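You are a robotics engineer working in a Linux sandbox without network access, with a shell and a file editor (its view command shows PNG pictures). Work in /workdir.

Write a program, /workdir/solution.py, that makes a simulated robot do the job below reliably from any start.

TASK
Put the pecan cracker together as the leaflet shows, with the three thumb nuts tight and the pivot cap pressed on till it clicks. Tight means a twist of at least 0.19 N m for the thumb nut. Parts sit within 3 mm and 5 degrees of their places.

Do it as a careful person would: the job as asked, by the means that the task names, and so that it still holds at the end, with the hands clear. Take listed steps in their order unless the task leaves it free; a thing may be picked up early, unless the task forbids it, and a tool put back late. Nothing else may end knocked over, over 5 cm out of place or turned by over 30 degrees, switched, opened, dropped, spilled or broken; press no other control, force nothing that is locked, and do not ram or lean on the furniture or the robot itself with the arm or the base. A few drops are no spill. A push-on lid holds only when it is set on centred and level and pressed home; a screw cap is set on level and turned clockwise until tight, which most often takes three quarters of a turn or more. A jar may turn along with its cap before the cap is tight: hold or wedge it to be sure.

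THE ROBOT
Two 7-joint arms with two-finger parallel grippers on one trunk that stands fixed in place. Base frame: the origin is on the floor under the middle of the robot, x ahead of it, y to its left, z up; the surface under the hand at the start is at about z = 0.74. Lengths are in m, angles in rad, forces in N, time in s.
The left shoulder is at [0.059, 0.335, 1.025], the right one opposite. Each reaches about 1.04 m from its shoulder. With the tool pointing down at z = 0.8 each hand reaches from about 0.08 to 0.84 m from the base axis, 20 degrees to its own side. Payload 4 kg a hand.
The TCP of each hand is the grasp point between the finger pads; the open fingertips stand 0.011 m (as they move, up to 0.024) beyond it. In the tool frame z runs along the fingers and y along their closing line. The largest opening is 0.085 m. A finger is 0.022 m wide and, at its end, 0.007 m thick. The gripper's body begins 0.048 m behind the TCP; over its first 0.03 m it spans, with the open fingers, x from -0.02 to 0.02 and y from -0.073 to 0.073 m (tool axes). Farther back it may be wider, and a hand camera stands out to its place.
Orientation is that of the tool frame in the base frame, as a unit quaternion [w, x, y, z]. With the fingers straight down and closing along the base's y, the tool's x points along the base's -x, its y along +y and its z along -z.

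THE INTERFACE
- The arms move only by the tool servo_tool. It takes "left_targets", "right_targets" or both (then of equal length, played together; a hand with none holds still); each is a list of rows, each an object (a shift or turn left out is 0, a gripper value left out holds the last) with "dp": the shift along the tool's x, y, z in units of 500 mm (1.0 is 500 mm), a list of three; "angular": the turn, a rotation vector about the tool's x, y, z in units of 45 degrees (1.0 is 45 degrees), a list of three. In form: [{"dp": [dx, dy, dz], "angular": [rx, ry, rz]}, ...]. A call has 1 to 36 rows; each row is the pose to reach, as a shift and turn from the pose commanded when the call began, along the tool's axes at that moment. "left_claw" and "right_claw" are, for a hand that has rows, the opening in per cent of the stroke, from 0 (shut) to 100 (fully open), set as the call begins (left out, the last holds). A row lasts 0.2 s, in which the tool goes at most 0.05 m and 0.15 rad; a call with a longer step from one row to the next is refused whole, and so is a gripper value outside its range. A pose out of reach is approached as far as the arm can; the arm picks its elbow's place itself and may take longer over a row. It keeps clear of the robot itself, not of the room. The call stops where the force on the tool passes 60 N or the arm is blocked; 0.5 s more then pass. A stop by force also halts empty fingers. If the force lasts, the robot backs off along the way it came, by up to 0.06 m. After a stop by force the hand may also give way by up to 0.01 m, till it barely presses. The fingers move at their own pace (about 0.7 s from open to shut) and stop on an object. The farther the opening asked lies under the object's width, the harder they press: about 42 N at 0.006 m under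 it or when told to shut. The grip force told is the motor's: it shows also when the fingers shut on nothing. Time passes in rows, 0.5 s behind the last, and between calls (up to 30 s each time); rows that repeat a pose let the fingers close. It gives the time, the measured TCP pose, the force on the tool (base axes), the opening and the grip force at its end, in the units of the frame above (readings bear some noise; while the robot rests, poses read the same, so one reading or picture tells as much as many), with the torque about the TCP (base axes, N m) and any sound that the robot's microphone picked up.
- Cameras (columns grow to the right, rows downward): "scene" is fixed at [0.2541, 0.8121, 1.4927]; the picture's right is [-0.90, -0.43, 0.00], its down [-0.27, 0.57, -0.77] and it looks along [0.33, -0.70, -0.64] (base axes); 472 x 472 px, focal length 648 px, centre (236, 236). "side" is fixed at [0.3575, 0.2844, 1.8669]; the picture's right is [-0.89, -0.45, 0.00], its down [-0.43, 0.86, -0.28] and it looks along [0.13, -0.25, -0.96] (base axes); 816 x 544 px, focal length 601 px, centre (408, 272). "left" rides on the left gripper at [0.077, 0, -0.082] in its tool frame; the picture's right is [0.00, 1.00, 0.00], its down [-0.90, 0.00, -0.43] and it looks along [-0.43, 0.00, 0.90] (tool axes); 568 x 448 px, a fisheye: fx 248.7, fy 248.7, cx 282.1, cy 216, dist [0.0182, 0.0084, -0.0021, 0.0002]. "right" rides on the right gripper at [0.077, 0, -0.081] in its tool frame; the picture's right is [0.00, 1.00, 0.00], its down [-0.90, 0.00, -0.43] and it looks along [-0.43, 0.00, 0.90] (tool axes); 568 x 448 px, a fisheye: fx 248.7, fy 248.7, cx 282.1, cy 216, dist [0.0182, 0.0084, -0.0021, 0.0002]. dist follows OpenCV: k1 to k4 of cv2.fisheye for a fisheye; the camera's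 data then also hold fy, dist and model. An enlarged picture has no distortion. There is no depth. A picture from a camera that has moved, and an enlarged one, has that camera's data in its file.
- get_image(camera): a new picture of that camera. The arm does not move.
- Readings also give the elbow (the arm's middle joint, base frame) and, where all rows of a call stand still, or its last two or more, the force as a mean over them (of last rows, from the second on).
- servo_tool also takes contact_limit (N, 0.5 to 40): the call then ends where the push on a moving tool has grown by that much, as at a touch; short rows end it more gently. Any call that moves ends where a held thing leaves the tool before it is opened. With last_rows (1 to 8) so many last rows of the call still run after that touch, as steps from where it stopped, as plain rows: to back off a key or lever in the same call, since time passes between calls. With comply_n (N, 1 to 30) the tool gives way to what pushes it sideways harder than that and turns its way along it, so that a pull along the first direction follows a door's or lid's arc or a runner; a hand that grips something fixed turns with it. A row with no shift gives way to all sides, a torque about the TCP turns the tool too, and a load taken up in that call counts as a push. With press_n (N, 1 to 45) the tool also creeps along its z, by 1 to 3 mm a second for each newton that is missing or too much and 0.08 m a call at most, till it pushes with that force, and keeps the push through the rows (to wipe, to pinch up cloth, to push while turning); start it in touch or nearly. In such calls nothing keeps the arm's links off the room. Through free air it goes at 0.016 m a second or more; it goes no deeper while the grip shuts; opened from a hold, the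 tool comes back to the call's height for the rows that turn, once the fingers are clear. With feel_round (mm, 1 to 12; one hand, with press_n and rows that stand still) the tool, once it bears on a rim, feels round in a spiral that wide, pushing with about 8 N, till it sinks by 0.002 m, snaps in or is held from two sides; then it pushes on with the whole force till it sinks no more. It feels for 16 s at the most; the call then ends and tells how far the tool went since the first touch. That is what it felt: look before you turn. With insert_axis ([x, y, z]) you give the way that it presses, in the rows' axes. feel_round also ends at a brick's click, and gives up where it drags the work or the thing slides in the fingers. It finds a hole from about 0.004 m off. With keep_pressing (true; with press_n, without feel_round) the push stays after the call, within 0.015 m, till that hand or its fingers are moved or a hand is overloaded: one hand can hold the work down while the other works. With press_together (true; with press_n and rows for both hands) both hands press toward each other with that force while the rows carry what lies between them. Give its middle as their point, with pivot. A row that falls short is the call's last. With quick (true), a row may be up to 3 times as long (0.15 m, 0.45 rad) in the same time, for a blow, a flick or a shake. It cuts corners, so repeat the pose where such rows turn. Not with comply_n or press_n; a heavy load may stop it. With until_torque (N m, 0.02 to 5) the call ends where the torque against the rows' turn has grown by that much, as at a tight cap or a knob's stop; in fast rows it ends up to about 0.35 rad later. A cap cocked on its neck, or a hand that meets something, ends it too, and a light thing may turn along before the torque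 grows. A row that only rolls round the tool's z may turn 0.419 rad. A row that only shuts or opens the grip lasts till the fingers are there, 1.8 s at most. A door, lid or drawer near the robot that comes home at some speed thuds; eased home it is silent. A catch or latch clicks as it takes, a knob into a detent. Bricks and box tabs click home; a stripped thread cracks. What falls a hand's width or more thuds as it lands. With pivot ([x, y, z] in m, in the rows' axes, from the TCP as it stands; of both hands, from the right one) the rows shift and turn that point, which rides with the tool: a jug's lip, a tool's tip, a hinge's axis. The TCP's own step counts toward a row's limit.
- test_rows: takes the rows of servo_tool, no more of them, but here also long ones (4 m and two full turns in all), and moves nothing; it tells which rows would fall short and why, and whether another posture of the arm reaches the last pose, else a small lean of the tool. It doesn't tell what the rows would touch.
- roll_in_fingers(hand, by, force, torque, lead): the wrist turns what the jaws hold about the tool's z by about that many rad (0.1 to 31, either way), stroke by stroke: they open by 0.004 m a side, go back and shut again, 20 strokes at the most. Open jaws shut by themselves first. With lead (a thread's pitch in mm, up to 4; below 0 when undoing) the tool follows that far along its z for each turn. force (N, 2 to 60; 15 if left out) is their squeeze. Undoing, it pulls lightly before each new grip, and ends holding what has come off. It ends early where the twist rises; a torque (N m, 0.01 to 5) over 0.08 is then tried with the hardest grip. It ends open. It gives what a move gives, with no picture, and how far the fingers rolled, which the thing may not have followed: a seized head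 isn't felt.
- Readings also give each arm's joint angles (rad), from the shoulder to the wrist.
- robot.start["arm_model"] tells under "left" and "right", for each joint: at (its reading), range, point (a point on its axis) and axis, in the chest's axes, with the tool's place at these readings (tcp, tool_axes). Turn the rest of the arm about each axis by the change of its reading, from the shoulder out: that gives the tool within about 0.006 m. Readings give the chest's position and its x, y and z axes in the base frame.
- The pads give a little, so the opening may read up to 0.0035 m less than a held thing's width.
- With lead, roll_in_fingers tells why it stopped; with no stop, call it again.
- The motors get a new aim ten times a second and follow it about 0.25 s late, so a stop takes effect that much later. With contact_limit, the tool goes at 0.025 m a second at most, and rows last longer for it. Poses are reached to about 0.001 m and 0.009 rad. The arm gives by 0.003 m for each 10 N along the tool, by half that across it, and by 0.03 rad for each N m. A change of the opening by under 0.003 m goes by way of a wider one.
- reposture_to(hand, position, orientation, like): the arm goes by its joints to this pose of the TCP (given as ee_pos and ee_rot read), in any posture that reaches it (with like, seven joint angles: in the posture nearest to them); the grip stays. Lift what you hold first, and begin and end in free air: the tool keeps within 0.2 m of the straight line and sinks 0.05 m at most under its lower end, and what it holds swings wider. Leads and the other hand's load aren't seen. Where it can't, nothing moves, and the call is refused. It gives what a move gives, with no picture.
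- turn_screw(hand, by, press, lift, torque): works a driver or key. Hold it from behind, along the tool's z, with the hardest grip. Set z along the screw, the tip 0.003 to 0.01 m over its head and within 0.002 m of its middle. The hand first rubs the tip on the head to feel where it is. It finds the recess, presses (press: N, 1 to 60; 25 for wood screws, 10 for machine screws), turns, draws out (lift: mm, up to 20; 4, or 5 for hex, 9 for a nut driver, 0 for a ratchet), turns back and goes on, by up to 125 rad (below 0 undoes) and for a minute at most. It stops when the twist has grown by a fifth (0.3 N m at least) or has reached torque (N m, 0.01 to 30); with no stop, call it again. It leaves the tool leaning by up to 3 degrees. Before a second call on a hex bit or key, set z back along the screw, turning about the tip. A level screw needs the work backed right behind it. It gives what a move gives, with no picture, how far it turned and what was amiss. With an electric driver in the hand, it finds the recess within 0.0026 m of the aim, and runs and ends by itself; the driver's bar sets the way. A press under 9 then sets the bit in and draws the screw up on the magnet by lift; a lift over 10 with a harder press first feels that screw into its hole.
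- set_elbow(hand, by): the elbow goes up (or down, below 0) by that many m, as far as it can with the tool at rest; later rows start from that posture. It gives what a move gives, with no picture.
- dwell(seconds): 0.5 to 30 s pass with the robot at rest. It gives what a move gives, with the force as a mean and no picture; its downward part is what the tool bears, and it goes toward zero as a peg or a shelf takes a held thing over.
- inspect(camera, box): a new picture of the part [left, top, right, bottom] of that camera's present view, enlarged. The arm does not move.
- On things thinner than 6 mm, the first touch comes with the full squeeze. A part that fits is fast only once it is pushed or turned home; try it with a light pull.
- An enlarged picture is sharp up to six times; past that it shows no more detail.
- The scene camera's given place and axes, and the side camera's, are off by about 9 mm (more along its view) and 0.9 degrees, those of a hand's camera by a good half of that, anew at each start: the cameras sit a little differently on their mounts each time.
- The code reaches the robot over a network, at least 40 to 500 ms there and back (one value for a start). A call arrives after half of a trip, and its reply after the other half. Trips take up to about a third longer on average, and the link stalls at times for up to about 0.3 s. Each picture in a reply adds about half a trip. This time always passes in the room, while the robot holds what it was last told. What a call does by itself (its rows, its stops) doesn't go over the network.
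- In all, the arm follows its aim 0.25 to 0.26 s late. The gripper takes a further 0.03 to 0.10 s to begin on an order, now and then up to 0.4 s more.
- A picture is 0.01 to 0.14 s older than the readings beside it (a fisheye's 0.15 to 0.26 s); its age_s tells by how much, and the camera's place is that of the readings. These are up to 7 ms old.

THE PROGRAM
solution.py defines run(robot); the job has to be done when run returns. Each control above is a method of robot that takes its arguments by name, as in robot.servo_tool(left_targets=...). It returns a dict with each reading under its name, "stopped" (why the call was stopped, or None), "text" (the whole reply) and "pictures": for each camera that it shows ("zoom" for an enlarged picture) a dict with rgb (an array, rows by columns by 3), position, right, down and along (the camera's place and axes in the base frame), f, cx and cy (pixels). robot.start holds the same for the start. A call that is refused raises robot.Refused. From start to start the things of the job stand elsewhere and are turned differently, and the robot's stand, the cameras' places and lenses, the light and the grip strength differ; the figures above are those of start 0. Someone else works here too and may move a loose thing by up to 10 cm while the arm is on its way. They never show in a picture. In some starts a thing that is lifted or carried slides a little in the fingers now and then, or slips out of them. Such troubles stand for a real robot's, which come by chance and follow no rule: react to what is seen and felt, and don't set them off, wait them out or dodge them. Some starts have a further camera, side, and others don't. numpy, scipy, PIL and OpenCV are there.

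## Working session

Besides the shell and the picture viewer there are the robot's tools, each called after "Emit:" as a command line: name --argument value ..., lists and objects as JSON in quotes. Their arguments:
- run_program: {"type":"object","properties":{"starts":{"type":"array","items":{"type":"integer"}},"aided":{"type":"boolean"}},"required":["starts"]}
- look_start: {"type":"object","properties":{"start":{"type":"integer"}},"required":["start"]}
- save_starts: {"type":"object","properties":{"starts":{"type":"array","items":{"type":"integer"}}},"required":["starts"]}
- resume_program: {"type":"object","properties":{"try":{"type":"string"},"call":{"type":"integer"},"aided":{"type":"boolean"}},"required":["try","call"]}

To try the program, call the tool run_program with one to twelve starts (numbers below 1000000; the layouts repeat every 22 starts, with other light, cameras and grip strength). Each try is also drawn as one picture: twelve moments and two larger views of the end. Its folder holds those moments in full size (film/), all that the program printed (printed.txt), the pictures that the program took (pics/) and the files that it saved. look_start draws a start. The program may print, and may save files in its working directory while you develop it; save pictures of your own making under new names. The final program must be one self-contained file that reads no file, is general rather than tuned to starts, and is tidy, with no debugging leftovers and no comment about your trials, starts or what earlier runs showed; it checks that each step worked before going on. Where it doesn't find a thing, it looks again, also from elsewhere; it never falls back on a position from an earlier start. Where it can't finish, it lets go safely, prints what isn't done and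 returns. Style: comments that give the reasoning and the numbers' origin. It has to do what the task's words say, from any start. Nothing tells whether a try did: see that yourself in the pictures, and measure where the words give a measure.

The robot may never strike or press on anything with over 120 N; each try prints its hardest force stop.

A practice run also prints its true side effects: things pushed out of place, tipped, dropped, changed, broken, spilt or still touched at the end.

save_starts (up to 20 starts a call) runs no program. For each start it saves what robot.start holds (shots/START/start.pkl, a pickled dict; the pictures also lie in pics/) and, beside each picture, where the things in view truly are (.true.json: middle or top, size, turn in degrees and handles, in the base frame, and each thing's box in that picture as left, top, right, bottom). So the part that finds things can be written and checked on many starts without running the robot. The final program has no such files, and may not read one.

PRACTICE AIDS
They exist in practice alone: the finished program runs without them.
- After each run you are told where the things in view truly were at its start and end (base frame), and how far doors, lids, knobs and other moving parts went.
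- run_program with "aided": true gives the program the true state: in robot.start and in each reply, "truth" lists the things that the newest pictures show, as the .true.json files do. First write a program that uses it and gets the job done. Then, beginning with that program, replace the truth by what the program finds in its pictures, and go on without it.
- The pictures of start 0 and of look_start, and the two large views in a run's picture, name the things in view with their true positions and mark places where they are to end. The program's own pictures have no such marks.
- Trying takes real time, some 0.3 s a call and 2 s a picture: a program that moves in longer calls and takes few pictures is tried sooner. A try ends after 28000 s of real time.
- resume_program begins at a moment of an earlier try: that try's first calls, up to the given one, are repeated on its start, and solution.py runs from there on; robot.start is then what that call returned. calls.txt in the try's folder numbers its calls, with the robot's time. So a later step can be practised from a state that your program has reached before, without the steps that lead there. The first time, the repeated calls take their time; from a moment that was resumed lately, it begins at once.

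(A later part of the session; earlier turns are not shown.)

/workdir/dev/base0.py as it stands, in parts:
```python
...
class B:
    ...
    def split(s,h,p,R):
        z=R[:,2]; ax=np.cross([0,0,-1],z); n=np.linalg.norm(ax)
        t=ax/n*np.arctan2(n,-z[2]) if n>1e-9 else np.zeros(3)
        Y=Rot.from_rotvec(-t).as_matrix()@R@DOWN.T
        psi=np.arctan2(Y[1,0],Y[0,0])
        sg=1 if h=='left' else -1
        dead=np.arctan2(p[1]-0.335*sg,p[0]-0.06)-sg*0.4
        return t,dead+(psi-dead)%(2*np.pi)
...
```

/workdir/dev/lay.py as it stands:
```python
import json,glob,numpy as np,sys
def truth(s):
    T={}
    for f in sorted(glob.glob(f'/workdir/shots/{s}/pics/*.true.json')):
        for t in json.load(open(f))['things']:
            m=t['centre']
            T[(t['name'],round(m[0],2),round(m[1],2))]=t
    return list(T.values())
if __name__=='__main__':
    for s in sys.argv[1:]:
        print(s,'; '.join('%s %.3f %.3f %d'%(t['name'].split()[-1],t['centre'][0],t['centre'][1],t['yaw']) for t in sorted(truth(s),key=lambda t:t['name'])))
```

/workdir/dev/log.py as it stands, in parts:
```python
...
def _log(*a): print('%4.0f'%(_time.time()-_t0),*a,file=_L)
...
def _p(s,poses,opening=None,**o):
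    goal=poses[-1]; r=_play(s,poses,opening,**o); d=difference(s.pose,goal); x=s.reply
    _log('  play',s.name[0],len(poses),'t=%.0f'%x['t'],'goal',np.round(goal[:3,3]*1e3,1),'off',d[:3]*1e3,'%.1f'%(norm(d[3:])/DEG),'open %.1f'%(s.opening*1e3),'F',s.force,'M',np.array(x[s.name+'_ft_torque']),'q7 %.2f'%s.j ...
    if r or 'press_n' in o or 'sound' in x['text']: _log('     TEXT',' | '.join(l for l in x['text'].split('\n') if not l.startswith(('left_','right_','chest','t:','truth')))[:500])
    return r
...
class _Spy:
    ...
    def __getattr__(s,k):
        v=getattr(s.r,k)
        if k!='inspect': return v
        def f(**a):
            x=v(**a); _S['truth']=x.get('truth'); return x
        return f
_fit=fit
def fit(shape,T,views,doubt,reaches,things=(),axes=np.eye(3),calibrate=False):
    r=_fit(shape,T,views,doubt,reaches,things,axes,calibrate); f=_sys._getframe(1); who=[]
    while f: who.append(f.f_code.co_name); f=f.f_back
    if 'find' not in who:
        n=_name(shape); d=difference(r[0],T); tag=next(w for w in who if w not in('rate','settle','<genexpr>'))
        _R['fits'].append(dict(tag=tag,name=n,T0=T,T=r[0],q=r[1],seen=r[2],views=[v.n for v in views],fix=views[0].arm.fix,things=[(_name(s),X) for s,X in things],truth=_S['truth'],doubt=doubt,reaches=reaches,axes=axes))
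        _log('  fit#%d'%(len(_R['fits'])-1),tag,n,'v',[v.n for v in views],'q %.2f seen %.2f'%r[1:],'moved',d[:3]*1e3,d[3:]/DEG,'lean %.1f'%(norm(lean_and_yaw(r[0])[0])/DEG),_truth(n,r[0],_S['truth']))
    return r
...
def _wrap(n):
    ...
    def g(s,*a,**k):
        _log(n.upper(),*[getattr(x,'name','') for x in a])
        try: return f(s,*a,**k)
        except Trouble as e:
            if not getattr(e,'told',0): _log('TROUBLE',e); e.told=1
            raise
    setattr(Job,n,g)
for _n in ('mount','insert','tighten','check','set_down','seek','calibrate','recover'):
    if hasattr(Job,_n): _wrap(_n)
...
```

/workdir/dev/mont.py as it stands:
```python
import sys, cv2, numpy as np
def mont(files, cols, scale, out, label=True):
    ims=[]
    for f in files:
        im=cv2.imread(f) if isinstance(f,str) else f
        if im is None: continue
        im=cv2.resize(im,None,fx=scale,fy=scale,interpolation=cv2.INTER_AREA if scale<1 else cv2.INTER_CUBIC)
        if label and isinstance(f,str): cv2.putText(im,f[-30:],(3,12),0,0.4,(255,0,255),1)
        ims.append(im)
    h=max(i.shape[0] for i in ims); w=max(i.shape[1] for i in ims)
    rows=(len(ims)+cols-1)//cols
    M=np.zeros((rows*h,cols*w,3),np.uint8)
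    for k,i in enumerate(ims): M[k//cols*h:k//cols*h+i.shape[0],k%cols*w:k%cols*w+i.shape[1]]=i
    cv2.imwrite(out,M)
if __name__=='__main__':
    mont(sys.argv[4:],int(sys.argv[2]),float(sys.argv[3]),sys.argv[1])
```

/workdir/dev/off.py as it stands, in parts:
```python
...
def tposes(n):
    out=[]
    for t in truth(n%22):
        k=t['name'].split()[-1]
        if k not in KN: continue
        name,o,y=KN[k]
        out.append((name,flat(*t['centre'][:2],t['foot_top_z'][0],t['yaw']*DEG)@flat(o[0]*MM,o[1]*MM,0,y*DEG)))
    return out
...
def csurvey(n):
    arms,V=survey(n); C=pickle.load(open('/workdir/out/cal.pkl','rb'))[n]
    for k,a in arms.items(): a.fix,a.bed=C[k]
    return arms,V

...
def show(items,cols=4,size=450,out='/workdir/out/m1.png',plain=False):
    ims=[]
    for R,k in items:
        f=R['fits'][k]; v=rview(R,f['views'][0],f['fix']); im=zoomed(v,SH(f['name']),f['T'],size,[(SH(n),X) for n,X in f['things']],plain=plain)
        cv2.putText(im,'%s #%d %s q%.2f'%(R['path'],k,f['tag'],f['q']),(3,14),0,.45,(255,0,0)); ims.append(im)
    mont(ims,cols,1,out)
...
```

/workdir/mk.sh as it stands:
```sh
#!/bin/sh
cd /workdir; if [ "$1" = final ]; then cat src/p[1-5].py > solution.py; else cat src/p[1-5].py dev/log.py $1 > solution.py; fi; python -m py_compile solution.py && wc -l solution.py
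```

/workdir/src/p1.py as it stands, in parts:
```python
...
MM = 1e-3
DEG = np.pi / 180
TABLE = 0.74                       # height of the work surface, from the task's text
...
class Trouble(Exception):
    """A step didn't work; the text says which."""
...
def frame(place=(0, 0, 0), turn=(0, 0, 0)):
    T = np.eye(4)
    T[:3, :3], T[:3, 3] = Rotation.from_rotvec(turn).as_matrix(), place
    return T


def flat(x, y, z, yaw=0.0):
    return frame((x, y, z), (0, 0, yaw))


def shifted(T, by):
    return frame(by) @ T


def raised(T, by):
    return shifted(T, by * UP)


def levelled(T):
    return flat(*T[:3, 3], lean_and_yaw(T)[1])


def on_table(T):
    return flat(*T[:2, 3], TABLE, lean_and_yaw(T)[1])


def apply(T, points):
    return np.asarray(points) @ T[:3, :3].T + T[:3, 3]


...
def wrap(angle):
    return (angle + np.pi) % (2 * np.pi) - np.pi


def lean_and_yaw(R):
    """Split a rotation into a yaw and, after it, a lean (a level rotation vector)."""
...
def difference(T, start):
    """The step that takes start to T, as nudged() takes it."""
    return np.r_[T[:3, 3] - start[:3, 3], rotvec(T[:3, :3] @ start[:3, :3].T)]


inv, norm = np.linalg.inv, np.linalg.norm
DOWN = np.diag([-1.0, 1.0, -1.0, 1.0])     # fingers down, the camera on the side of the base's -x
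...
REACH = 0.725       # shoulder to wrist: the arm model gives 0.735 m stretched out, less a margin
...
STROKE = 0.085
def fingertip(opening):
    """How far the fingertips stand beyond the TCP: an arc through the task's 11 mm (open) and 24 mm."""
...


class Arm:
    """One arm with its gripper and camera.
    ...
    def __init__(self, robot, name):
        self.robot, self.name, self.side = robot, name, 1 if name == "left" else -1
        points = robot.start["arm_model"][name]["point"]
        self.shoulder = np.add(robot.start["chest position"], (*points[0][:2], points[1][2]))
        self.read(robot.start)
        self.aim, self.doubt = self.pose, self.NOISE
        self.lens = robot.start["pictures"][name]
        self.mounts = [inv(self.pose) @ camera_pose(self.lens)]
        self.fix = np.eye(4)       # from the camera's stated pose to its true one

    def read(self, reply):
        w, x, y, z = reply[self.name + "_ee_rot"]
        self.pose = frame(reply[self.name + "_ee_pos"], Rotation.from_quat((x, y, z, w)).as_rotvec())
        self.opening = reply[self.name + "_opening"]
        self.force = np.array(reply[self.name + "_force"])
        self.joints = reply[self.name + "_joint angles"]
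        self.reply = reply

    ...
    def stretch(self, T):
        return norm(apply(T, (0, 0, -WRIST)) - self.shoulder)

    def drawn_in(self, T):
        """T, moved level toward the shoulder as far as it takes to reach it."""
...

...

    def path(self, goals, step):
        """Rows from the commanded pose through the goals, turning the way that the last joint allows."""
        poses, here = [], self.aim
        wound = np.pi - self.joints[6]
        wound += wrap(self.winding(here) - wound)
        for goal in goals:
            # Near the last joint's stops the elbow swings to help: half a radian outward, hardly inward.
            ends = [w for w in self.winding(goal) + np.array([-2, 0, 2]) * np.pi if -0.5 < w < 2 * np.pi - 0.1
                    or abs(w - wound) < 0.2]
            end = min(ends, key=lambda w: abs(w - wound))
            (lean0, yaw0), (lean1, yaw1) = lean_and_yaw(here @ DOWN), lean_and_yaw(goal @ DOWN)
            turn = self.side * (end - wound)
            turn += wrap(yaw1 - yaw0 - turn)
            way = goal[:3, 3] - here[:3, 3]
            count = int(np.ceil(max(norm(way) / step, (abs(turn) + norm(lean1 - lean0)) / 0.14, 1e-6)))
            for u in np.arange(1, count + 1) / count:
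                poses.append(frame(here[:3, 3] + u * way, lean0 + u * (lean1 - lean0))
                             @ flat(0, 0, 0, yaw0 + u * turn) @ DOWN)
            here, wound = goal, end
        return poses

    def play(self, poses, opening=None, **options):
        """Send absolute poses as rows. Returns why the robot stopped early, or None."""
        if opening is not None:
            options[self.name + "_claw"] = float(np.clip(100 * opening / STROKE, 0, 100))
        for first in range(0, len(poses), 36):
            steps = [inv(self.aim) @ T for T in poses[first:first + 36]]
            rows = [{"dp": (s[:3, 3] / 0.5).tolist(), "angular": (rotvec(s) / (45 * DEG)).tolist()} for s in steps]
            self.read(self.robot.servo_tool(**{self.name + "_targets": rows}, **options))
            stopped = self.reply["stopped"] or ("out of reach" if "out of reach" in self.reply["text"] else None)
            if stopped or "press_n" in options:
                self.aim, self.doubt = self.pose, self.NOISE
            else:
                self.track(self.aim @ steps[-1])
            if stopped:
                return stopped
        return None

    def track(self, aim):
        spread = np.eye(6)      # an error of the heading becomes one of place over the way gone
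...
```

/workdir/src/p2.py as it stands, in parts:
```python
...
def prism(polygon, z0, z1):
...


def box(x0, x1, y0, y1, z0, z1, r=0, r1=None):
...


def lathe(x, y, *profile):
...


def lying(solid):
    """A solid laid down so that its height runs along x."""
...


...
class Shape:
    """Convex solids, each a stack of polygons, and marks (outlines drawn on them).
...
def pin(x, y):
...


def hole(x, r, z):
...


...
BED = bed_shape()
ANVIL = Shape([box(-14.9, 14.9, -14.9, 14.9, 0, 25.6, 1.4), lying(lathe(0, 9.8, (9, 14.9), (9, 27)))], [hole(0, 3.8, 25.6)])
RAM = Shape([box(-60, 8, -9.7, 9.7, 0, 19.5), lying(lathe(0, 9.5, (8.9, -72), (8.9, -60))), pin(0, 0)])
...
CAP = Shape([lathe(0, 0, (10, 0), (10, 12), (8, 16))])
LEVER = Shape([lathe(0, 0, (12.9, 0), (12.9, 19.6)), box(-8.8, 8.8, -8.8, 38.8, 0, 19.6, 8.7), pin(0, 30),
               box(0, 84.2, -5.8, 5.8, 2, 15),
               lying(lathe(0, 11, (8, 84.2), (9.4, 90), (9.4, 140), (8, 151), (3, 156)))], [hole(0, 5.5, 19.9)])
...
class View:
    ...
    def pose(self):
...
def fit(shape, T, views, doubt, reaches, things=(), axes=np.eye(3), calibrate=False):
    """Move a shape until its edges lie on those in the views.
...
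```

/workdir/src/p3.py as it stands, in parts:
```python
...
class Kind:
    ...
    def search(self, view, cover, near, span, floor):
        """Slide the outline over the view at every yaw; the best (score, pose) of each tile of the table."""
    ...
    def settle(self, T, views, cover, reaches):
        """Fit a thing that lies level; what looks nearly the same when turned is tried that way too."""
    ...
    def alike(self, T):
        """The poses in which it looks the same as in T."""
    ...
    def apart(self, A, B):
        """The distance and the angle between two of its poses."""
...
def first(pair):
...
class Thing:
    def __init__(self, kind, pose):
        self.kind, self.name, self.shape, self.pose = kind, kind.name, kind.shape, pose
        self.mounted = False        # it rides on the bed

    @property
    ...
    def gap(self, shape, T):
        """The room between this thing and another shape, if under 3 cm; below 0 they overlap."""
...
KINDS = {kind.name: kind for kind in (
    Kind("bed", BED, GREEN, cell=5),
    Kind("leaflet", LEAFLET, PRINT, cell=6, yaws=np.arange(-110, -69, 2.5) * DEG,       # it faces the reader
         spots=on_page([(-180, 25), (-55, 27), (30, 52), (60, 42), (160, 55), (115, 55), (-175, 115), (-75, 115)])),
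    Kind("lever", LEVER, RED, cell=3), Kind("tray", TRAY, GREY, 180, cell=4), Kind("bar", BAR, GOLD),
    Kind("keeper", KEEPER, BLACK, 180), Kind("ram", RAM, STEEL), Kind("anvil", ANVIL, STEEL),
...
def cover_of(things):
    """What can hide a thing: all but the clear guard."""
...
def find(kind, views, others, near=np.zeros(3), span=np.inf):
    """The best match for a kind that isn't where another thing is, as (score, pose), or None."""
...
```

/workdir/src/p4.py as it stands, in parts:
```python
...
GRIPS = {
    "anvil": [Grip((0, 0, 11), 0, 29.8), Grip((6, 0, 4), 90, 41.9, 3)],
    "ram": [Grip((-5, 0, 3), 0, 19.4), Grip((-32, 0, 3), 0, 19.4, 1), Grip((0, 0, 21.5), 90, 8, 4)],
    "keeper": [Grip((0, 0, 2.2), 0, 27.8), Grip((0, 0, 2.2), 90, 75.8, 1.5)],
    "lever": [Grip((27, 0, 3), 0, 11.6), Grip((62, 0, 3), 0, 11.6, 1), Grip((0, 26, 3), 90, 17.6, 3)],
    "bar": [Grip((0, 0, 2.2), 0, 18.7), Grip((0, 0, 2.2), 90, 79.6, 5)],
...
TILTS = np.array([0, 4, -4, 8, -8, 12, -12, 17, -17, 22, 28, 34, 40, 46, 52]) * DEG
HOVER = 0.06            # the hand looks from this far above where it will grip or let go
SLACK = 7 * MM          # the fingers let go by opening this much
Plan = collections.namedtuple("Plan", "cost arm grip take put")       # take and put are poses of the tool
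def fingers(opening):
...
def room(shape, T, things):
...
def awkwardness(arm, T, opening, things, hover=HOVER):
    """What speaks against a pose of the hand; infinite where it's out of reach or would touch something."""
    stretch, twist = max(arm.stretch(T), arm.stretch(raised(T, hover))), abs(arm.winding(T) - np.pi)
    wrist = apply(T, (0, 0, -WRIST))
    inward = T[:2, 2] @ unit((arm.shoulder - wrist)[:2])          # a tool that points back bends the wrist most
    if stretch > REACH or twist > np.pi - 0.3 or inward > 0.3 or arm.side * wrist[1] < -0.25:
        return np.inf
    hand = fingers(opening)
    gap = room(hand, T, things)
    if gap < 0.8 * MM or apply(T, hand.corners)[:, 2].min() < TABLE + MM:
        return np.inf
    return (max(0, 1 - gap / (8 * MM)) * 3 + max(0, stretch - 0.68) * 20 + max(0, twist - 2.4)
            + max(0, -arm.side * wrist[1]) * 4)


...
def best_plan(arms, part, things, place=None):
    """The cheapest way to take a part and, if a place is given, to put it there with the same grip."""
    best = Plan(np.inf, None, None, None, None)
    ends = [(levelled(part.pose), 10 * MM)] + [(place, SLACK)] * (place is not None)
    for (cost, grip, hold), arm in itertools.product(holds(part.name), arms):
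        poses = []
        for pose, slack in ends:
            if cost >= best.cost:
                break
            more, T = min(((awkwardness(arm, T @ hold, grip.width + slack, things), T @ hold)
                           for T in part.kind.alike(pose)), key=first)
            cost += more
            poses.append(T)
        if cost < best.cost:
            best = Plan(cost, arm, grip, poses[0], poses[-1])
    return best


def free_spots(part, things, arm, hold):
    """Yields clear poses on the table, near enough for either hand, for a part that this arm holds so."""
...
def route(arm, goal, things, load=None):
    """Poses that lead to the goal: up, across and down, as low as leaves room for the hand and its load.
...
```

```bash
cd /workdir && python - <<'E'
import re
p=open('src/p2.py').read()
a=p.index('ANVIL = Shape'); b=p.index('LEVER = Shape')
p=p[:a]+'''ANVIL = Shape([box(-14.8, 14.8, -14.9, 14.9, -0.3, 25.5, 0.9), lying(lathe(0, 10.1, (9.1, 14.8), (9.1, 26.9)))],
              [hole(0, 3.9, 25.5)])
RAM = Shape([box(-59.7, 8.1, -9.8, 9.8, 0.2, 19.3), lying(lathe(0, 9.75, (8.9, -71.8), (8.9, -59.7))), pin(0, 0)])
KEEPER = Shape([box(-38, 38, -13.8, 13.8, 0, 9.3, 2.9)], [hole(-28, 3.8, 9.6), hole(28, 3.8, 9.6)])
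BAR = Shape([box(-40.4, 39.9, -9.45, 9.45, -0.2, 9.45, 4.5, 9.4)], [hole(-30, 4.7, 10), hole(30, 4.7, 10)])
GUARD = Shape([lying(prism(np.array([(22.9, 0), (22.9, 32.7), (15.6, 39.7), (-15.6, 39.7), (-22.9, 32.7), (-22.9, 0)]),
                           -27.3, 27.3))])
NUT = Shape([lathe(0, 0, (12.15, 5.35), (12.15, 15.05)), lathe(0, 0, (7, 0), (7, 5.35))], [hole(0, 3.2, 15.15)])
CAP = Shape([lathe(0, 0, (9.95, 0.15), (9.85, 10.9), (8, 15.45))], [hole(0, 8, 15.45)])
'''+p[b:]
open('src/p2.py','w').write(p)

p=open('src/p1.py').read()
p=p.replace('''            if stopped or "press_n" in options:
                self.aim, self.doubt = self.pose, self.NOISE
            else:
                self.track(self.aim @ steps[-1])
            if stopped:
                return stopped
''','''            if stopped:
                self.aim, self.doubt = self.pose, self.NOISE
                return stopped
            self.track(self.aim @ steps[-1])
''')
p=p.replace('''        self.fix = np.eye(4)       # from the camera's stated pose to its true one
''','''        self.fix = np.eye(4)       # from the camera's stated pose to its true one
        self.calibrated = False
''')
p=p.replace('''        self.force = np.array(reply[self.name + "_force"])
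''','''        self.force, self.torque = np.array(reply[self.name + "_force"]), np.array(reply[self.name + "_ft_torque"])
''')
open('src/p1.py','w').write(p)

p=open('src/p3.py').read()
p=p.replace('''        self.mounted = False        # it rides on the bed
''','''        self.step = None        # once it sits on the bed, the leaflet's step that put it there
''')
open('src/p3.py','w').write(p)
E
cat > src/p5.py <<'E'


# ---------------------------------------------------------------- the job

# The leaflet's steps: the part, its place on the bed (x, y, z in mm, yaw in degrees), and the height at which
# its underside first comes down to what it must fit over or between.
Step = collections.namedtuple("Step", "name place entry")
STEPS = [Step(name, flat(x * MM, y * MM, z * MM, yaw * DEG), entry * MM) for name, x, y, z, yaw, entry in (
    ("anvil", -113, 12, 14, 0, 53), ("nut", -113, 12, 40, 0, 53), ("ram", 24, 12, 14, 0, 34),
    ("keeper", -10, 12, 34, 90, 57.7), ("nut", -10, 40, 44, 0, 57.7), ("nut", -10, -16, 44, 0, 57.7),
    ("lever", 84, -18, 14, 0, 43.3), ("cap", 84, -18, 34, 0, 43.3), ("bar", 54, 12, 34, 0, 54),
    ("guard", -60, 12, 14, 0, 21))]
LOOSE_FIT = {"nut": 6.5 * MM, "cap": 1.5 * MM}      # how far over its seat a part stops sliding: at the thread, the catch
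PITCH = 1 * MM
TWIST = 0.25            # N m: the 0.19 asked for and three times the reading's noise
Held = collections.namedtuple("Held", "part hold width")        # hold is the part's pose in the tool frame


class Job:
    def __init__(self, robot):
        self.arms = [Arm(robot, "left"), Arm(robot, "right")]
        self.things, self.bed = [], None
        self.busy = None        # the arm that is out over the table
        self.held = None        # what that hand holds
        self.last_seen = {}

    def others(self, *but):
        return [thing for thing in self.things if thing not in but]

    def fitted(self, step):
        return next((thing for thing in self.things if thing.step is step), None)

    # ------------------------------------------------------------ moving about

    def move(self, *goals, **options):
        arm = self.busy
        stopped = arm.move(*goals, **options)
        if self.held:
            part = self.held.part
            part.pose = arm.pose @ self.held.hold
            if arm.opening < self.held.width - 4 * MM:
                self.held = None
                raise Trouble(f"the {part.name} slipped out of the fingers")
        return stopped

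    def travel(self, arm, goal, opening=None):
        if self.busy is not arm:
            self.park()
        self.busy = arm
        part, hold, _ = self.held or (None, None, None)
        stopped = self.move(*route(arm, goal, self.others(part), part and (part.shape, hold)), opening=opening)
        if stopped:
            raise Trouble(f"the {arm.name} arm was stopped on its way: {stopped}")

    def park(self):
        if self.busy:
            self.travel(self.busy, flat(0.40, 0.45 * self.busy.side, 1.08, 0.7 * self.busy.side) @ DOWN)
        self.busy = None

    def look_down(self, point, radius, winding=0.6):
        """A picture of the surroundings of a point from 0.2 m above; for a far point the hand leans."""
        arm = min(self.arms, key=lambda arm: norm(point - arm.shoulder) - 0.08 * (arm is self.busy))
        bearing = arm.bearing(point)
        for lean in np.arange(0, 41, 5) * DEG:
            T = (flat(*point[:2], TABLE, bearing) @ frame(turn=(0, -lean, 0))
                 @ flat(0, 0, 0.2, arm.side * winding) @ DOWN)
            if arm.stretch(T) < REACH and room(fingers(STROKE), T, self.things) > 0.02:
                break
        self.travel(arm, arm.drawn_in(T), STROKE)
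        return arm.look(point, radius)

    # ------------------------------------------------------------ looking

    def overviews(self, aside):
        """Two rows of three pictures that take in the whole worktop."""
        views = []
        for y, order in (-0.33, -1), (0.02, 1), (0.33, -1):
            arm = self.arms[y < 0]
            for x, pitch, middle, radius in ((0.52, -14, 0.47, 0.24), (0.69 - 0.03 * (y == 0.02), 12, 0.77, 0.29))[::order]:
                self.travel(arm, frame((x, y + aside, 1.08), (0, -pitch * DEG, 0)) @ DOWN, STROKE)
                views.append(arm.look((middle, y + aside, TABLE), radius))
        return views

    def calibrate(self, arm):
        """Find how the camera really sits on the hand, from three views of the bed that must agree.

        The hand turns by a third of a circle between them and steps aside, or the camera's roll wouldn't show.
        """
        middle, views = self.bed.middle, []
        bearing = arm.bearing(middle)
        for winding, aside in (60, 0.07), (180, 0), (300, -0.07):
            T = flat(*middle[:2], 0.90, bearing) @ flat(0, -arm.side * aside, 0, arm.side * winding * DEG) @ DOWN
            self.travel(arm, arm.drawn_in(T), STROKE)
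            views.append(arm.look(middle, 0.15))
        T, quality, _ = fit(BED, on_table(self.bed.pose), views, (10, 10, 0.05, 0.1, 0.1, 3), (12, 8, 5, 3, 2, 1, 1, 0.6),
                            calibrate=True)
        if quality < 0.7:
            arm.fix = np.eye(4)
            raise Trouble("the views of the bed don't agree")
        self.bed.pose, arm.calibrated = T, True

    def survey(self, aside):
        """Find the bed and all that isn't on it yet; large things first, as they hide and mimic small ones."""
        views = self.overviews(aside)
        if not (all(arm.calibrated for arm in self.arms) and self.see_bed(views, (6, 4, 2, 1), least=0.65)):
            found = max(filter(None, (find(KINDS["bed"], [view], []) for view in views)), key=first, default=None)
            if not found:
                raise Trouble("the cracker's bed is nowhere to be seen")
            if not self.bed:
                self.bed = Thing(KINDS["bed"], found[1])
            self.move_bed(found[1])
        self.last_seen.update({thing.name: thing.middle for thing in self.things if not thing.step})
        self.things = [self.bed] + [thing for thing in self.things if thing.step or thing.name == "leaflet"]
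        for arm in self.arms:
            if not arm.calibrated:
                self.calibrate(arm)
        wanted = ["leaflet", "tray"] + [step.name for step in STEPS]
        for thing in self.others(self.bed):
            wanted.remove(thing.name)
        for name in sorted(wanted, key=list(KINDS).index):
            found = find(KINDS[name], views, self.things)
            if found:
                self.things.append(Thing(KINDS[name], found[1]))

    def seek(self, kind):
        """Look for a missing part from close by and from two sides: where it was, round the bed, then all over."""
        points = [*apply(self.bed.pose, [(-0.08, 0, 0), (0.08, 0, 0)])]
        points += [np.array([x, y, TABLE]) for y in (-0.45, -0.22, 0, 0.22, 0.45) for x in (0.38, 0.58, 0.76)]
        if kind.name in self.last_seen:
            points.insert(0, self.last_seen[kind.name])
        for point in points:
            found = find(kind, [self.look_down(point, 0.16, winding) for winding in (0.6, 2.6)], self.things)
            if found:
                self.things.append(Thing(kind, found[1]))
                return self.things[-1]
        raise Trouble(f"no {kind.name} is to be seen")

    def move_bed(self, T):
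        change = T @ inv(self.bed.pose)
        for thing in [self.bed] + [thing for thing in self.things if thing.step]:
            thing.pose = change @ thing.pose

    def see_bed(self, views, reaches, least=0.45):
        """Bring the bed's pose up to date; it rests on the table, whatever earlier pictures said."""
        T, quality, seen = fit(BED, on_table(self.bed.pose), views, (3, 3, 0.5, 0.1, 0.1, 1), reaches,
                               cover_of(self.others(self.bed)))
        if quality < least or seen < 0.05:
            return False
        self.move_bed(T)
        return True

    def see_held(self, view):
        """Measure how the part lies in the fingers. It can slide and tip between the pads, not across them.

        Depth shows poorly in one picture, so the last hold is trusted while it fits, and slid ones are tried only then.
        """
        part, hold, width = self.held
        pads = frame((0, 0, fingertip(width) - 6 * MM))

        def tried(T):
            T, quality, _ = fit(part.shape, T, [view], (2, 0.7, 0.7, 0.7, 3, 0.7), (2.5, 1.5, 1, 0.6, 0.4), axes=view.tool[:3, :3])
            return quality, T

        quality, T = tried(view.tool @ hold)
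        if quality < 0.8:
            slides = itertools.product((0, -4, 4), (0, 3, 6), (0, -7, 7, -15, 15))
            slid = max((tried(view.tool @ pads @ frame((x * MM, 0, z * MM), (0, tip * DEG, 0)) @ inv(pads) @ hold)
                        for x, z, tip in slides), key=first)
            if slid[0] > quality + 0.1:
                quality, T = tried(slid[1])
        if quality > 0.5:
            part.pose, self.held = T, self.held._replace(hold=inv(view.tool) @ T)
        return quality > 0.5

    # ------------------------------------------------------------ taking and putting

    def plan(self, part, place):
        """How to bring a part to its place, or else to a free spot from which that is easier; and which it is.

        Without a place, any free spot will do.
        """
        things = self.others(part)
        direct = Plan(np.inf, *[None] * 4) if place is None else best_plan(self.arms, part, things, place)
        if direct.cost > 5.5:
            pick, spots = best_plan(self.arms, part, things), []
            if pick.arm is None:
                raise Trouble(f"neither hand can get at the {part.name}")
            hold = inv(resting(part.pose)) @ pick.take
            for spot in free_spots(part, things + [self.lever_room()], pick.arm, hold):
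                then = 0 if place is None else best_plan(self.arms, Thing(part.kind, spot), things, place).cost
                spots.append((then, spot))
                if then < 3 or len(spots) >= (7 if min(spots, key=first)[0] < np.inf else 30):
                    break
            then, spot = min(spots, key=first, default=(np.inf, None))
            if then + 2.5 < direct.cost:
                return pick._replace(put=spot @ hold), False
        if direct.arm is None:
            raise Trouble(f"no grip will bring the {part.name} to its place")
        return direct, True

    def lever_room(self):
        """The lever's handle will reach out over the table: this stands for it there."""
        return Thing(KINDS["lever"], raised(self.bed.pose @ STEPS[6].place, -14 * MM))

    def take(self, part, place):
        """Grip the part, after a look from close above. Returns the pose it is to get, and whether that's the place."""
        for _ in range(3):
            plan, direct = self.plan(part, place)
            arm, before = plan.arm, resting(part.pose)
            self.travel(arm, raised(plan.take, HOVER), STROKE)
            view = arm.look(part.middle, part.shape.radius + 0.02)
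            score, T = part.kind.settle(before, [view], cover_of(self.others(part)), (6, 4, 2, 1, 0.6))
            if score < 0.45:
                raise Trouble(f"the {part.name} isn't where it was")
            part.pose = resting(T)
            distance, angle = part.kind.apart(T, before)
            if distance < 8 * MM and angle < 8 * DEG:
                break
        else:
            raise Trouble(f"the {part.name} won't hold still")
        take, width = part.pose @ inv(before) @ plan.take, plan.grip.width
        opening = next((width + more for more in (18 * MM, 14 * MM) if room(fingers(width + more), take, self.others(part)) > 3 * MM),
                       width + 10 * MM)
        self.move(raised(take, HOVER), raised(take, 0.04), opening=opening, rest=0)
        if self.move(take, step=4 * MM, contact_limit=8):
            raise Trouble(f"the fingers met something on the way to the {part.name}")
        arm.grip(0)
        if abs(arm.opening - width) > 3.5 * MM:
            raise Trouble(f"the fingers didn't close on the {part.name}")
        missed = apply(inv(take), arm.pose[:3, 3]) * (1, 0, 1)        # along y the closing fingers centre the part
        self.held = Held(part, frame(-missed) @ inv(take) @ part.pose, arm.opening)
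        return plan.put @ inv(take) @ part.pose, direct

    def let_go(self):
        arm, self.held = self.busy, None
        arm.grip(arm.opening + SLACK + MM)
        arm.move(arm.drawn_in(raised(arm.aim, HOVER)))

    def look_at_held(self):
        part = self.held.part
        middle = (part.pose[:3, 3] + self.busy.pose[:3, 3]) / 2
        return self.busy.look(middle, min(part.shape.radius, 0.05) + 0.03)

    def set_down(self, spot):
        part = self.held.part
        self.travel(self.busy, raised(spot, 0.04) @ inv(self.held.hold))
        self.see_held(self.look_at_held())
        goal = spot @ inv(self.held.hold)
        self.move(raised(goal, 15 * MM), rest=0)
        self.move(raised(goal, -MM), step=1.5 * MM, contact_limit=5)
        self.let_go()
        part.pose = spot

    # ------------------------------------------------------------ fitting

    def place_of(self, step):
        """Where a part belongs; the bar follows the two pins as they stand."""
        if step.name != "bar":
            return self.bed.pose @ step.place
        a, b = self.fitted(STEPS[2]).pose[:3, 3], apply(self.fitted(STEPS[6]).pose, (0, 30 * MM, 0))
        return flat(*(a + b)[:2] / 2, self.bed.pose[2, 3] + step.place[2, 3], np.arctan2(*(b - a)[1::-1]))

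    def insert(self, step, put):
        """Hold the part over its place, line it up by what one picture shows of both, and lower it by feel."""
        arm, part = self.busy, self.held.part
        turn = flat(0, 0, 0, lean_and_yaw(inv(self.place_of(step)) @ put)[1])      # which of its like poses
        turn = min(part.kind.alike(np.eye(4)), key=lambda T: norm(T - turn)) if part.kind.period else turn
        entry, end = step.entry - step.place[2, 3], LOOSE_FIT.get(step.name, 0)

        def tool(height):
            return raised(self.place_of(step) @ turn, height) @ inv(self.held.hold)

        def look(view, reaches):
            if not self.see_held(view):
                raise Trouble(f"the {part.name} can't be made out in the fingers")
            if not self.see_bed([view], reaches):
                raise Trouble("the bed isn't where it was")
            if room(fingers(arm.opening), tool(end), self.others(part)) < 0 or arm.stretch(tool(entry)) > REACH + 8 * MM:
                raise Trouble(f"the {part.name} has slid too far in the fingers")

        self.travel(arm, tool(0.072 - step.place[2, 3]))        # 14 mm over the highest stud
        look(arm.look((part.middle + self.place_of(step)[:3, 3]) / 2, 0.09), (5, 3, 2, 1))
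        # An error of depth shows as one along the tool's x, so further tries go that way first.
        for aside in (0, 0), (0, 0), (1.2, 0), (-1.2, 0), (0, 1), (0, -1), (2.4, 0), (-2.4, 0):
            self.move(tool(entry + 5 * MM), step=0.015)
            look(self.look_at_held(), (2, 1, 0.6, 0.4))
            offset = arm.pose[:3, :3] @ np.r_[aside, 0] * MM
            self.move(*(shifted(tool(h), offset) for h in (entry + 3 * MM, end - 1.5 * MM)), step=1.5 * MM, contact_limit=10)
            height = part.pose[2, 3] - self.place_of(step)[2, 3]
            if height < end + 2.8 * MM:         # whatever it can catch on lies 5 mm or more higher
                return
            self.move(raised(arm.aim, max(0, entry - height) + 4 * MM), step=4 * MM, rest=0)
        raise Trouble(f"the {part.name} won't go onto its place")

    def press_cap(self):
        """Push harder and harder till the cap clicks, then try it with a light pull."""
        arm = self.busy
        for force in 20, 30, 40:
            self.move(raised(arm.aim, -0.02), step=MM, contact_limit=force)
            if "snap" in (arm.reply.get("heard") or ""):
                break
        if not self.move(raised(arm.aim, 3 * MM), step=0.3 * MM, contact_limit=3):
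            raise Trouble("the cap doesn't click on")

    def strokes(self, nut, seat):
        """The arm that has most room to turn this nut, and its poses over one stroke, clockwise."""
        things, grip, options = self.others(nut), GRIPS["nut"][0], []
        for arm, tilt in itertools.product(sorted(self.arms, key=lambda arm: arm is not self.busy), TILTS[:9]):
            yaws = arm.bearing(seat) + arm.side * np.arange(22.5, 340, 15)[::-arm.side] * DEG
            poses = [flat(*seat, yaw) @ grip.tool(0, tilt) for yaw in yaws]
            free = [awkwardness(arm, T, grip.width + SLACK, things) < np.inf for T in poses]
            for count in range(13, 3, -1):          # half a turn if it can be, an eighth at least
                starts = [k for k in range(len(free)) if sum(free[k:k + count]) == count]
                if starts:
                    k = min(starts, key=lambda k: abs(k + count / 2 - len(free) / 2))
                    options.append((count - abs(tilt) / (4 * DEG) + 2 * (arm is self.busy), arm, poses[k:k + count]))
                    break
            if options and options[-1][0] == 15:
                break
        if not options:
            raise Trouble("neither hand has room to turn the nut")
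        return max(options, key=first)[1:]

    def tighten(self, nut):
        """Spin the nut down with a light grip that slips at the seat; then turn it slowly with a hard one."""
        seat, width = self.place_of(nut.step)[:3, 3], GRIPS["nut"][0].width
        arm, stroke = self.strokes(nut, seat)
        sweep = (len(stroke) - 1) * 15 * DEG
        self.travel(arm, raised(stroke[0], HOVER), width + SLACK + MM)
        if not self.see_bed([arm.look(seat, 0.06)], (4, 2, 1, 0.6)):
            raise Trouble("the bed isn't where it was")
        stroke = [shifted(T, self.place_of(nut.step)[:3, 3] - seat) for T in stroke]
        if self.move(stroke[0], step=4 * MM, contact_limit=8):
            raise Trouble("the fingers met something on the way to the nut")
        down = [raised(T, -PITCH * k / 24) for k, T in enumerate(stroke)]        # the hand follows the thread
        firm = False
        for count in range(int(12 * 2 * np.pi / sweep)):        # twice the turns that the thread has
            arm.grip(0 if firm else width - 2.5 * MM)
            if abs(arm.opening - width) > 2 * MM:
                nut.step = None
                raise Trouble("the nut isn't on its stud")
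            if firm:
                stopped = arm.play(arm.path(down[:4], 0.01, 2 * DEG), until_torque=TWIST)
            else:
                stopped = arm.play(arm.path(down, 0.01), until_torque=0.08)
            if firm and (stopped and "torque" in stopped or arm.torque[2] > TWIST - 0.02):
                return self.let_go()
            firm = not firm and bool(stopped or arm.torque[2] > 0.08 or count * sweep > 7 * 2 * np.pi)
            done = int(np.argmin([norm(difference(T, arm.aim)[3:]) for T in stroke]))
            arm.play([arm.aim] * 2 + arm.path(stroke[done::-1], 0.01), width + SLACK + MM)
        raise Trouble("the nut doesn't get tight")

    def sits(self, part, view):
        """Measure a fitted part. Tells whether it's on its seat, and whether it's true to its place as well."""
        place = min(part.kind.alike(self.place_of(part.step)), key=lambda T: norm(difference(T, part.pose)[3:]))
        start = flat(*part.pose[:2, 3], place[2, 3], lean_and_yaw(part.pose)[1])
        T, quality, _ = fit(part.shape, start, [view], (2, 2, 0.3, 0.5, 0.5, 3), (4, 2, 1, 0.6), cover_of(self.others(part)))
        part.pose = T
        distance, angle = part.kind.apart(T, place)
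        return quality > 0.5 and distance < 2.5 * MM and angle < 4 * DEG

    def check(self, part):
        """See from above, with the fingers open, that the part sits at its place."""
        arm = self.busy
        arm.grip(STROKE)
        view = arm.look(apply(self.place_of(part.step), part.shape.middle), part.shape.radius + 0.03)
        self.see_bed([view], (3, 2, 1, 0.6))
        if not self.sits(part, view):
            raise Trouble(f"the {part.name} doesn't sit at its place")

    def mount(self, step):
        kind = KINDS[step.name]
        part = self.fitted(step)
        if not part:
            loose = [thing for thing in self.things if thing.kind is kind and not thing.step]
            part = min(loose, key=lambda t: norm(t.middle - self.place_of(step)[:3, 3])) if loose else self.seek(kind)
            if step.name == "lever":
                for thing in self.others(part):
                    if thing.name in GRIPS and not thing.step and thing.gap(LEVER, self.lever_room().pose) < 0.02:
                        self.set_down(self.take(thing, None)[0])
            for _ in range(3):
                put, direct = self.take(part, self.place_of(step))
                if direct:
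                    break
                self.set_down(put)
            else:
                raise Trouble(f"no grip will bring the {part.name} to its place")
            self.insert(step, put)
            if step.name == "cap":
                self.press_cap()
            self.let_go()
            part.step = step
        if step.name == "nut":
            self.tighten(part)
        self.check(part)

    def clear_hand(self):
        """Lay down what the hand holds, and bring it up."""
        if self.held:
            part, hold, _ = self.held
            spot = next(free_spots(part, self.others(part) + [self.lever_room()], self.busy, inv(hold)), None)
            if spot is None:
                raise Trouble(f"there is no room to lay the {part.name} down")
            self.set_down(spot)
        elif self.busy:
            self.let_go()


def run(robot):
    job = Job(robot)
    for arm in job.arms:           # out of each other's way and out of the pictures
        job.busy = arm
        job.park()
    steps, failures = list(STEPS), 0
    for _ in range(12):
        try:
            job.clear_hand()
            job.survey(aside=(0, 0.04, -0.04)[failures % 3])
            while steps:
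                job.mount(steps[0])
                steps, failures = steps[1:], 0
            break
        except (Trouble, robot.Refused) as trouble:
            print(f"Starting anew at the {steps[0].name}: {trouble}.")
            failures += 1
            if failures == 4:
                break
    job.clear_hand()
    job.park()
    print("Not done: " + ", ".join(step.name for step in steps) if steps else "The cracker is assembled.")
E
python - <<'E'
p=open('/workdir/src/p1.py').read()
p=p.replace('''def on_table(T):''','''def resting(T):
    """A thing's pose as it lies: level, unless it clearly leans on something."""
    return levelled(T) if T[2, 2] > np.cos(5 * DEG) else T


def on_table(T):''')
p=p.replace("def path(self, goals, step):","def path(self, goals, step, swing=0.14):")
p=p.replace("(abs(turn) + norm(lean1 - lean0)) / 0.14,","(abs(turn) + norm(lean1 - lean0)) / swing,")
open('/workdir/src/p1.py','w').write(p)
p=open('/workdir/src/p4.py').read()
p=p.replace("ends = [(levelled(part.pose), 10 * MM)]","ends = [(resting(part.pose), 10 * MM)]")
p=p.replace("+ max(0, -arm.side * wrist[1]) * 4)","+ max(0, -arm.side * wrist[1]) * 4 + abs(T[2, 1]) * 30)")
open('/workdir/src/p4.py','w').write(p)
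E
grep -n "resting\|T\[2, 1\]" src/p4.py
```

```text
55:            + max(0, -arm.side * wrist[1]) * 4 + abs(T[2, 1]) * 30)
70:    ends = [(resting(part.pose), 10 * MM)] + [(place, SLACK)] * (place is not None)
```

```bash
cd /workdir && python - <<'E'
p=open('dev/log.py').read()
p=p.replace("""'open %.1f'%(s.opening*1e3),""","""'open %.1f G%.0f'%(s.opening*1e3,x[s.name+'_grip_force']),""")
p=p.replace("""'q7 %.2f'%s.joints[6],o or '',r or '',""","""'q7 %.1f'%s.joints[6],' '.join('%s=%s'%(k[:5],v) for k,v in o.items()),'STOP '+r.replace('stopped in ','').replace('the ','')[:60] if r else '',""")
p=p.replace("""    if r or 'press_n' in o or 'sound' in x['text']: _log(""","""    if r and not('torque grew' in r or 'changed by as much' in r) or 'sound' in x['text']: _log(""")
p=p.replace("""        if k!='inspect': return v
        def f(**a):
            x=v(**a); _S['truth']=x.get('truth'); return x
""","""        if k not in('inspect','servo_tool'): return v
        def f(**a):
            _S['calls']=_S.get('calls',0)+1; x=v(**a)
            if k=='inspect': _S['truth']=x.get('truth')
            return x
""")
p=p.replace("""        _log(n.upper(),*[getattr(x,'name','') for x in a])
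""","""        _log(n.upper(),*[getattr(x,'name','') for x in a],'call',_S.get('calls'))
        _R.setdefault('states',{})[_S.get('calls')]=dict(things=[(t.name,t.pose.tolist(),t.step and [x is t.step for x in STEPS].index(True)) for t in s.things],arms=[(r.fix.tolist(),r.mount.tolist(),r.aim.tolist(),r.doubt.tolist(),r.calibrated) for r in s.arms],busy=s.busy and s.busy.name,held=s.held and (s.things.index(s.held.part),s.held.hold.tolist(),s.held.width))
""")
p=p.replace("('mount','insert','tighten','check','set_down','seek','calibrate','recover')","('mount','insert','tighten','check','set_down','seek','calibrate','survey','clear_hand','press_cap','turn_over','swing_back','inspect_all')")
p=p.replace("if w not in('rate','settle','<genexpr>'))","if w not in('rate','settle','<genexpr>','tried'))")
p=p.replace("""        _log('  fit#%d'""","""        if not(tag=='see_held' and who[1]=='<genexpr>'): _log('  fit#%d'""")
open('dev/log.py','w').write(p)
E
cat > dev/sum.py <<'E'
# one short summary per run: python dev/sum.py 019
import sys,glob,re
for d in sorted(glob.glob('/workdir/runs/%s*'%sys.argv[1]),key=lambda d:int(d.split('start')[1])):
    try: L=open(d+'/log.txt').read().split('\n')
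    except Exception: print(d,'no log'); continue
    n=int(d.split('start')[1]); o='%d(L%d)'%(n,n%22); G=set()
    for l in L:
        w=l.split()
        if len(w)<2: continue
        if w[1]=='MOUNT': o+=' |'+w[2][:3]
        elif w[1]=='PLAN': o+=' %s%s/%s%s'%(w[3][0],w[5],w[7],'>' if 'staged' in l else '')
        elif w[1]=='TROUBLE': o+=' !!%s[%s]'%(w[0],' '.join(w[2:])[:70])
        elif w[1]=='SURVEY' and len(o)>12: o+=' SURVEY'
        elif w[1] in('SEEK','TURN_OVER','SWING_BACK','END'): o+=' '+w[1]+(w[0] if w[1]=='END' else '')
        elif w[1]=='find' and 'None' in l and 'bed' not in l: o+=' no-'+w[2]
        elif w[1]=='play':
            if 'conta=10' in l: o+=' i'
            if 'until=0.25' in l: o+=' T' if 'STOP' in l else ' t'
            m=re.search(r"'heard': '([^']*)'",l)
            if m: o+=' <%s>'%m.group(1)
            m=re.search(r' G(\d+)',l)
            if m: G.add(int(m.group(1)))
        elif 'Error' in l: o+=' ERR '+l[:150]
    print(o,'G%d'%max(G,default=0))
E
./mk.sh && cat > dev/t5.py <<'E'
from off import *
for n in map(int,sys.argv[1:]):
    arms,V=csurvey(n); t0=time.time(); TR=tposes(n); things=[]; o='%d'%n
    fx={k:a.fix for k,a in arms.items()}
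    for a in arms.values(): a.fix=np.eye(4)
    f=[find(KINDS['bed'],[v],[]) for v in V[:6]]; b=max(filter(None,f),key=first,default=None)
    T=[T for k,T in TR if k=='bed'][0]; o+=' raw %s %s'%([round(x[0],2) for x in f if x],(difference(b[1],T)[[0,1,5]]*[1e3,1e3,57]).round() if b else None)
    for k,a in arms.items(): a.fix=fx[k]
    things=[Thing(KINDS['bed'],T)]
    for name in ['leaflet','lever','tray','bar','keeper','ram','anvil','guard','nut','nut','nut','cap']:
        k=KINDS[name]
        b=find(k,V[:6],things)
        if b is None: o+=' %s:NONE'%name; continue
        things.append(Thing(k,b[1]))
        if name=="leaflet": o+=' leaf %.2f'%b[0]; continue
        e=min([difference(b[1],T) for kk,T in TR if kk==name] or [np.ones(6)],key=lambda d:norm(d[:2]))
        ey=wrap(e[5]*2*np.pi/k.period)*k.period/2/np.pi if k.period else 0
        bad=norm(e[:3])>0.004 or abs(ey)>4*DEG
        o+=' %s %.2f%s'%(name[:3],b[0],' BAD%s'%np.r_[e[:3]*1e3,ey/DEG].round() if bad else '')
    print(o,'t=%.0f'%(time.time()-t0),flush=True)
E
cd dev && (OMP_NUM_THREADS=1 nohup python t5.py $(seq 110 131) > ../out/t5.txt 2>&1 &) ; sleep 1; echo started
```

```text
1328 solution.py
started
```

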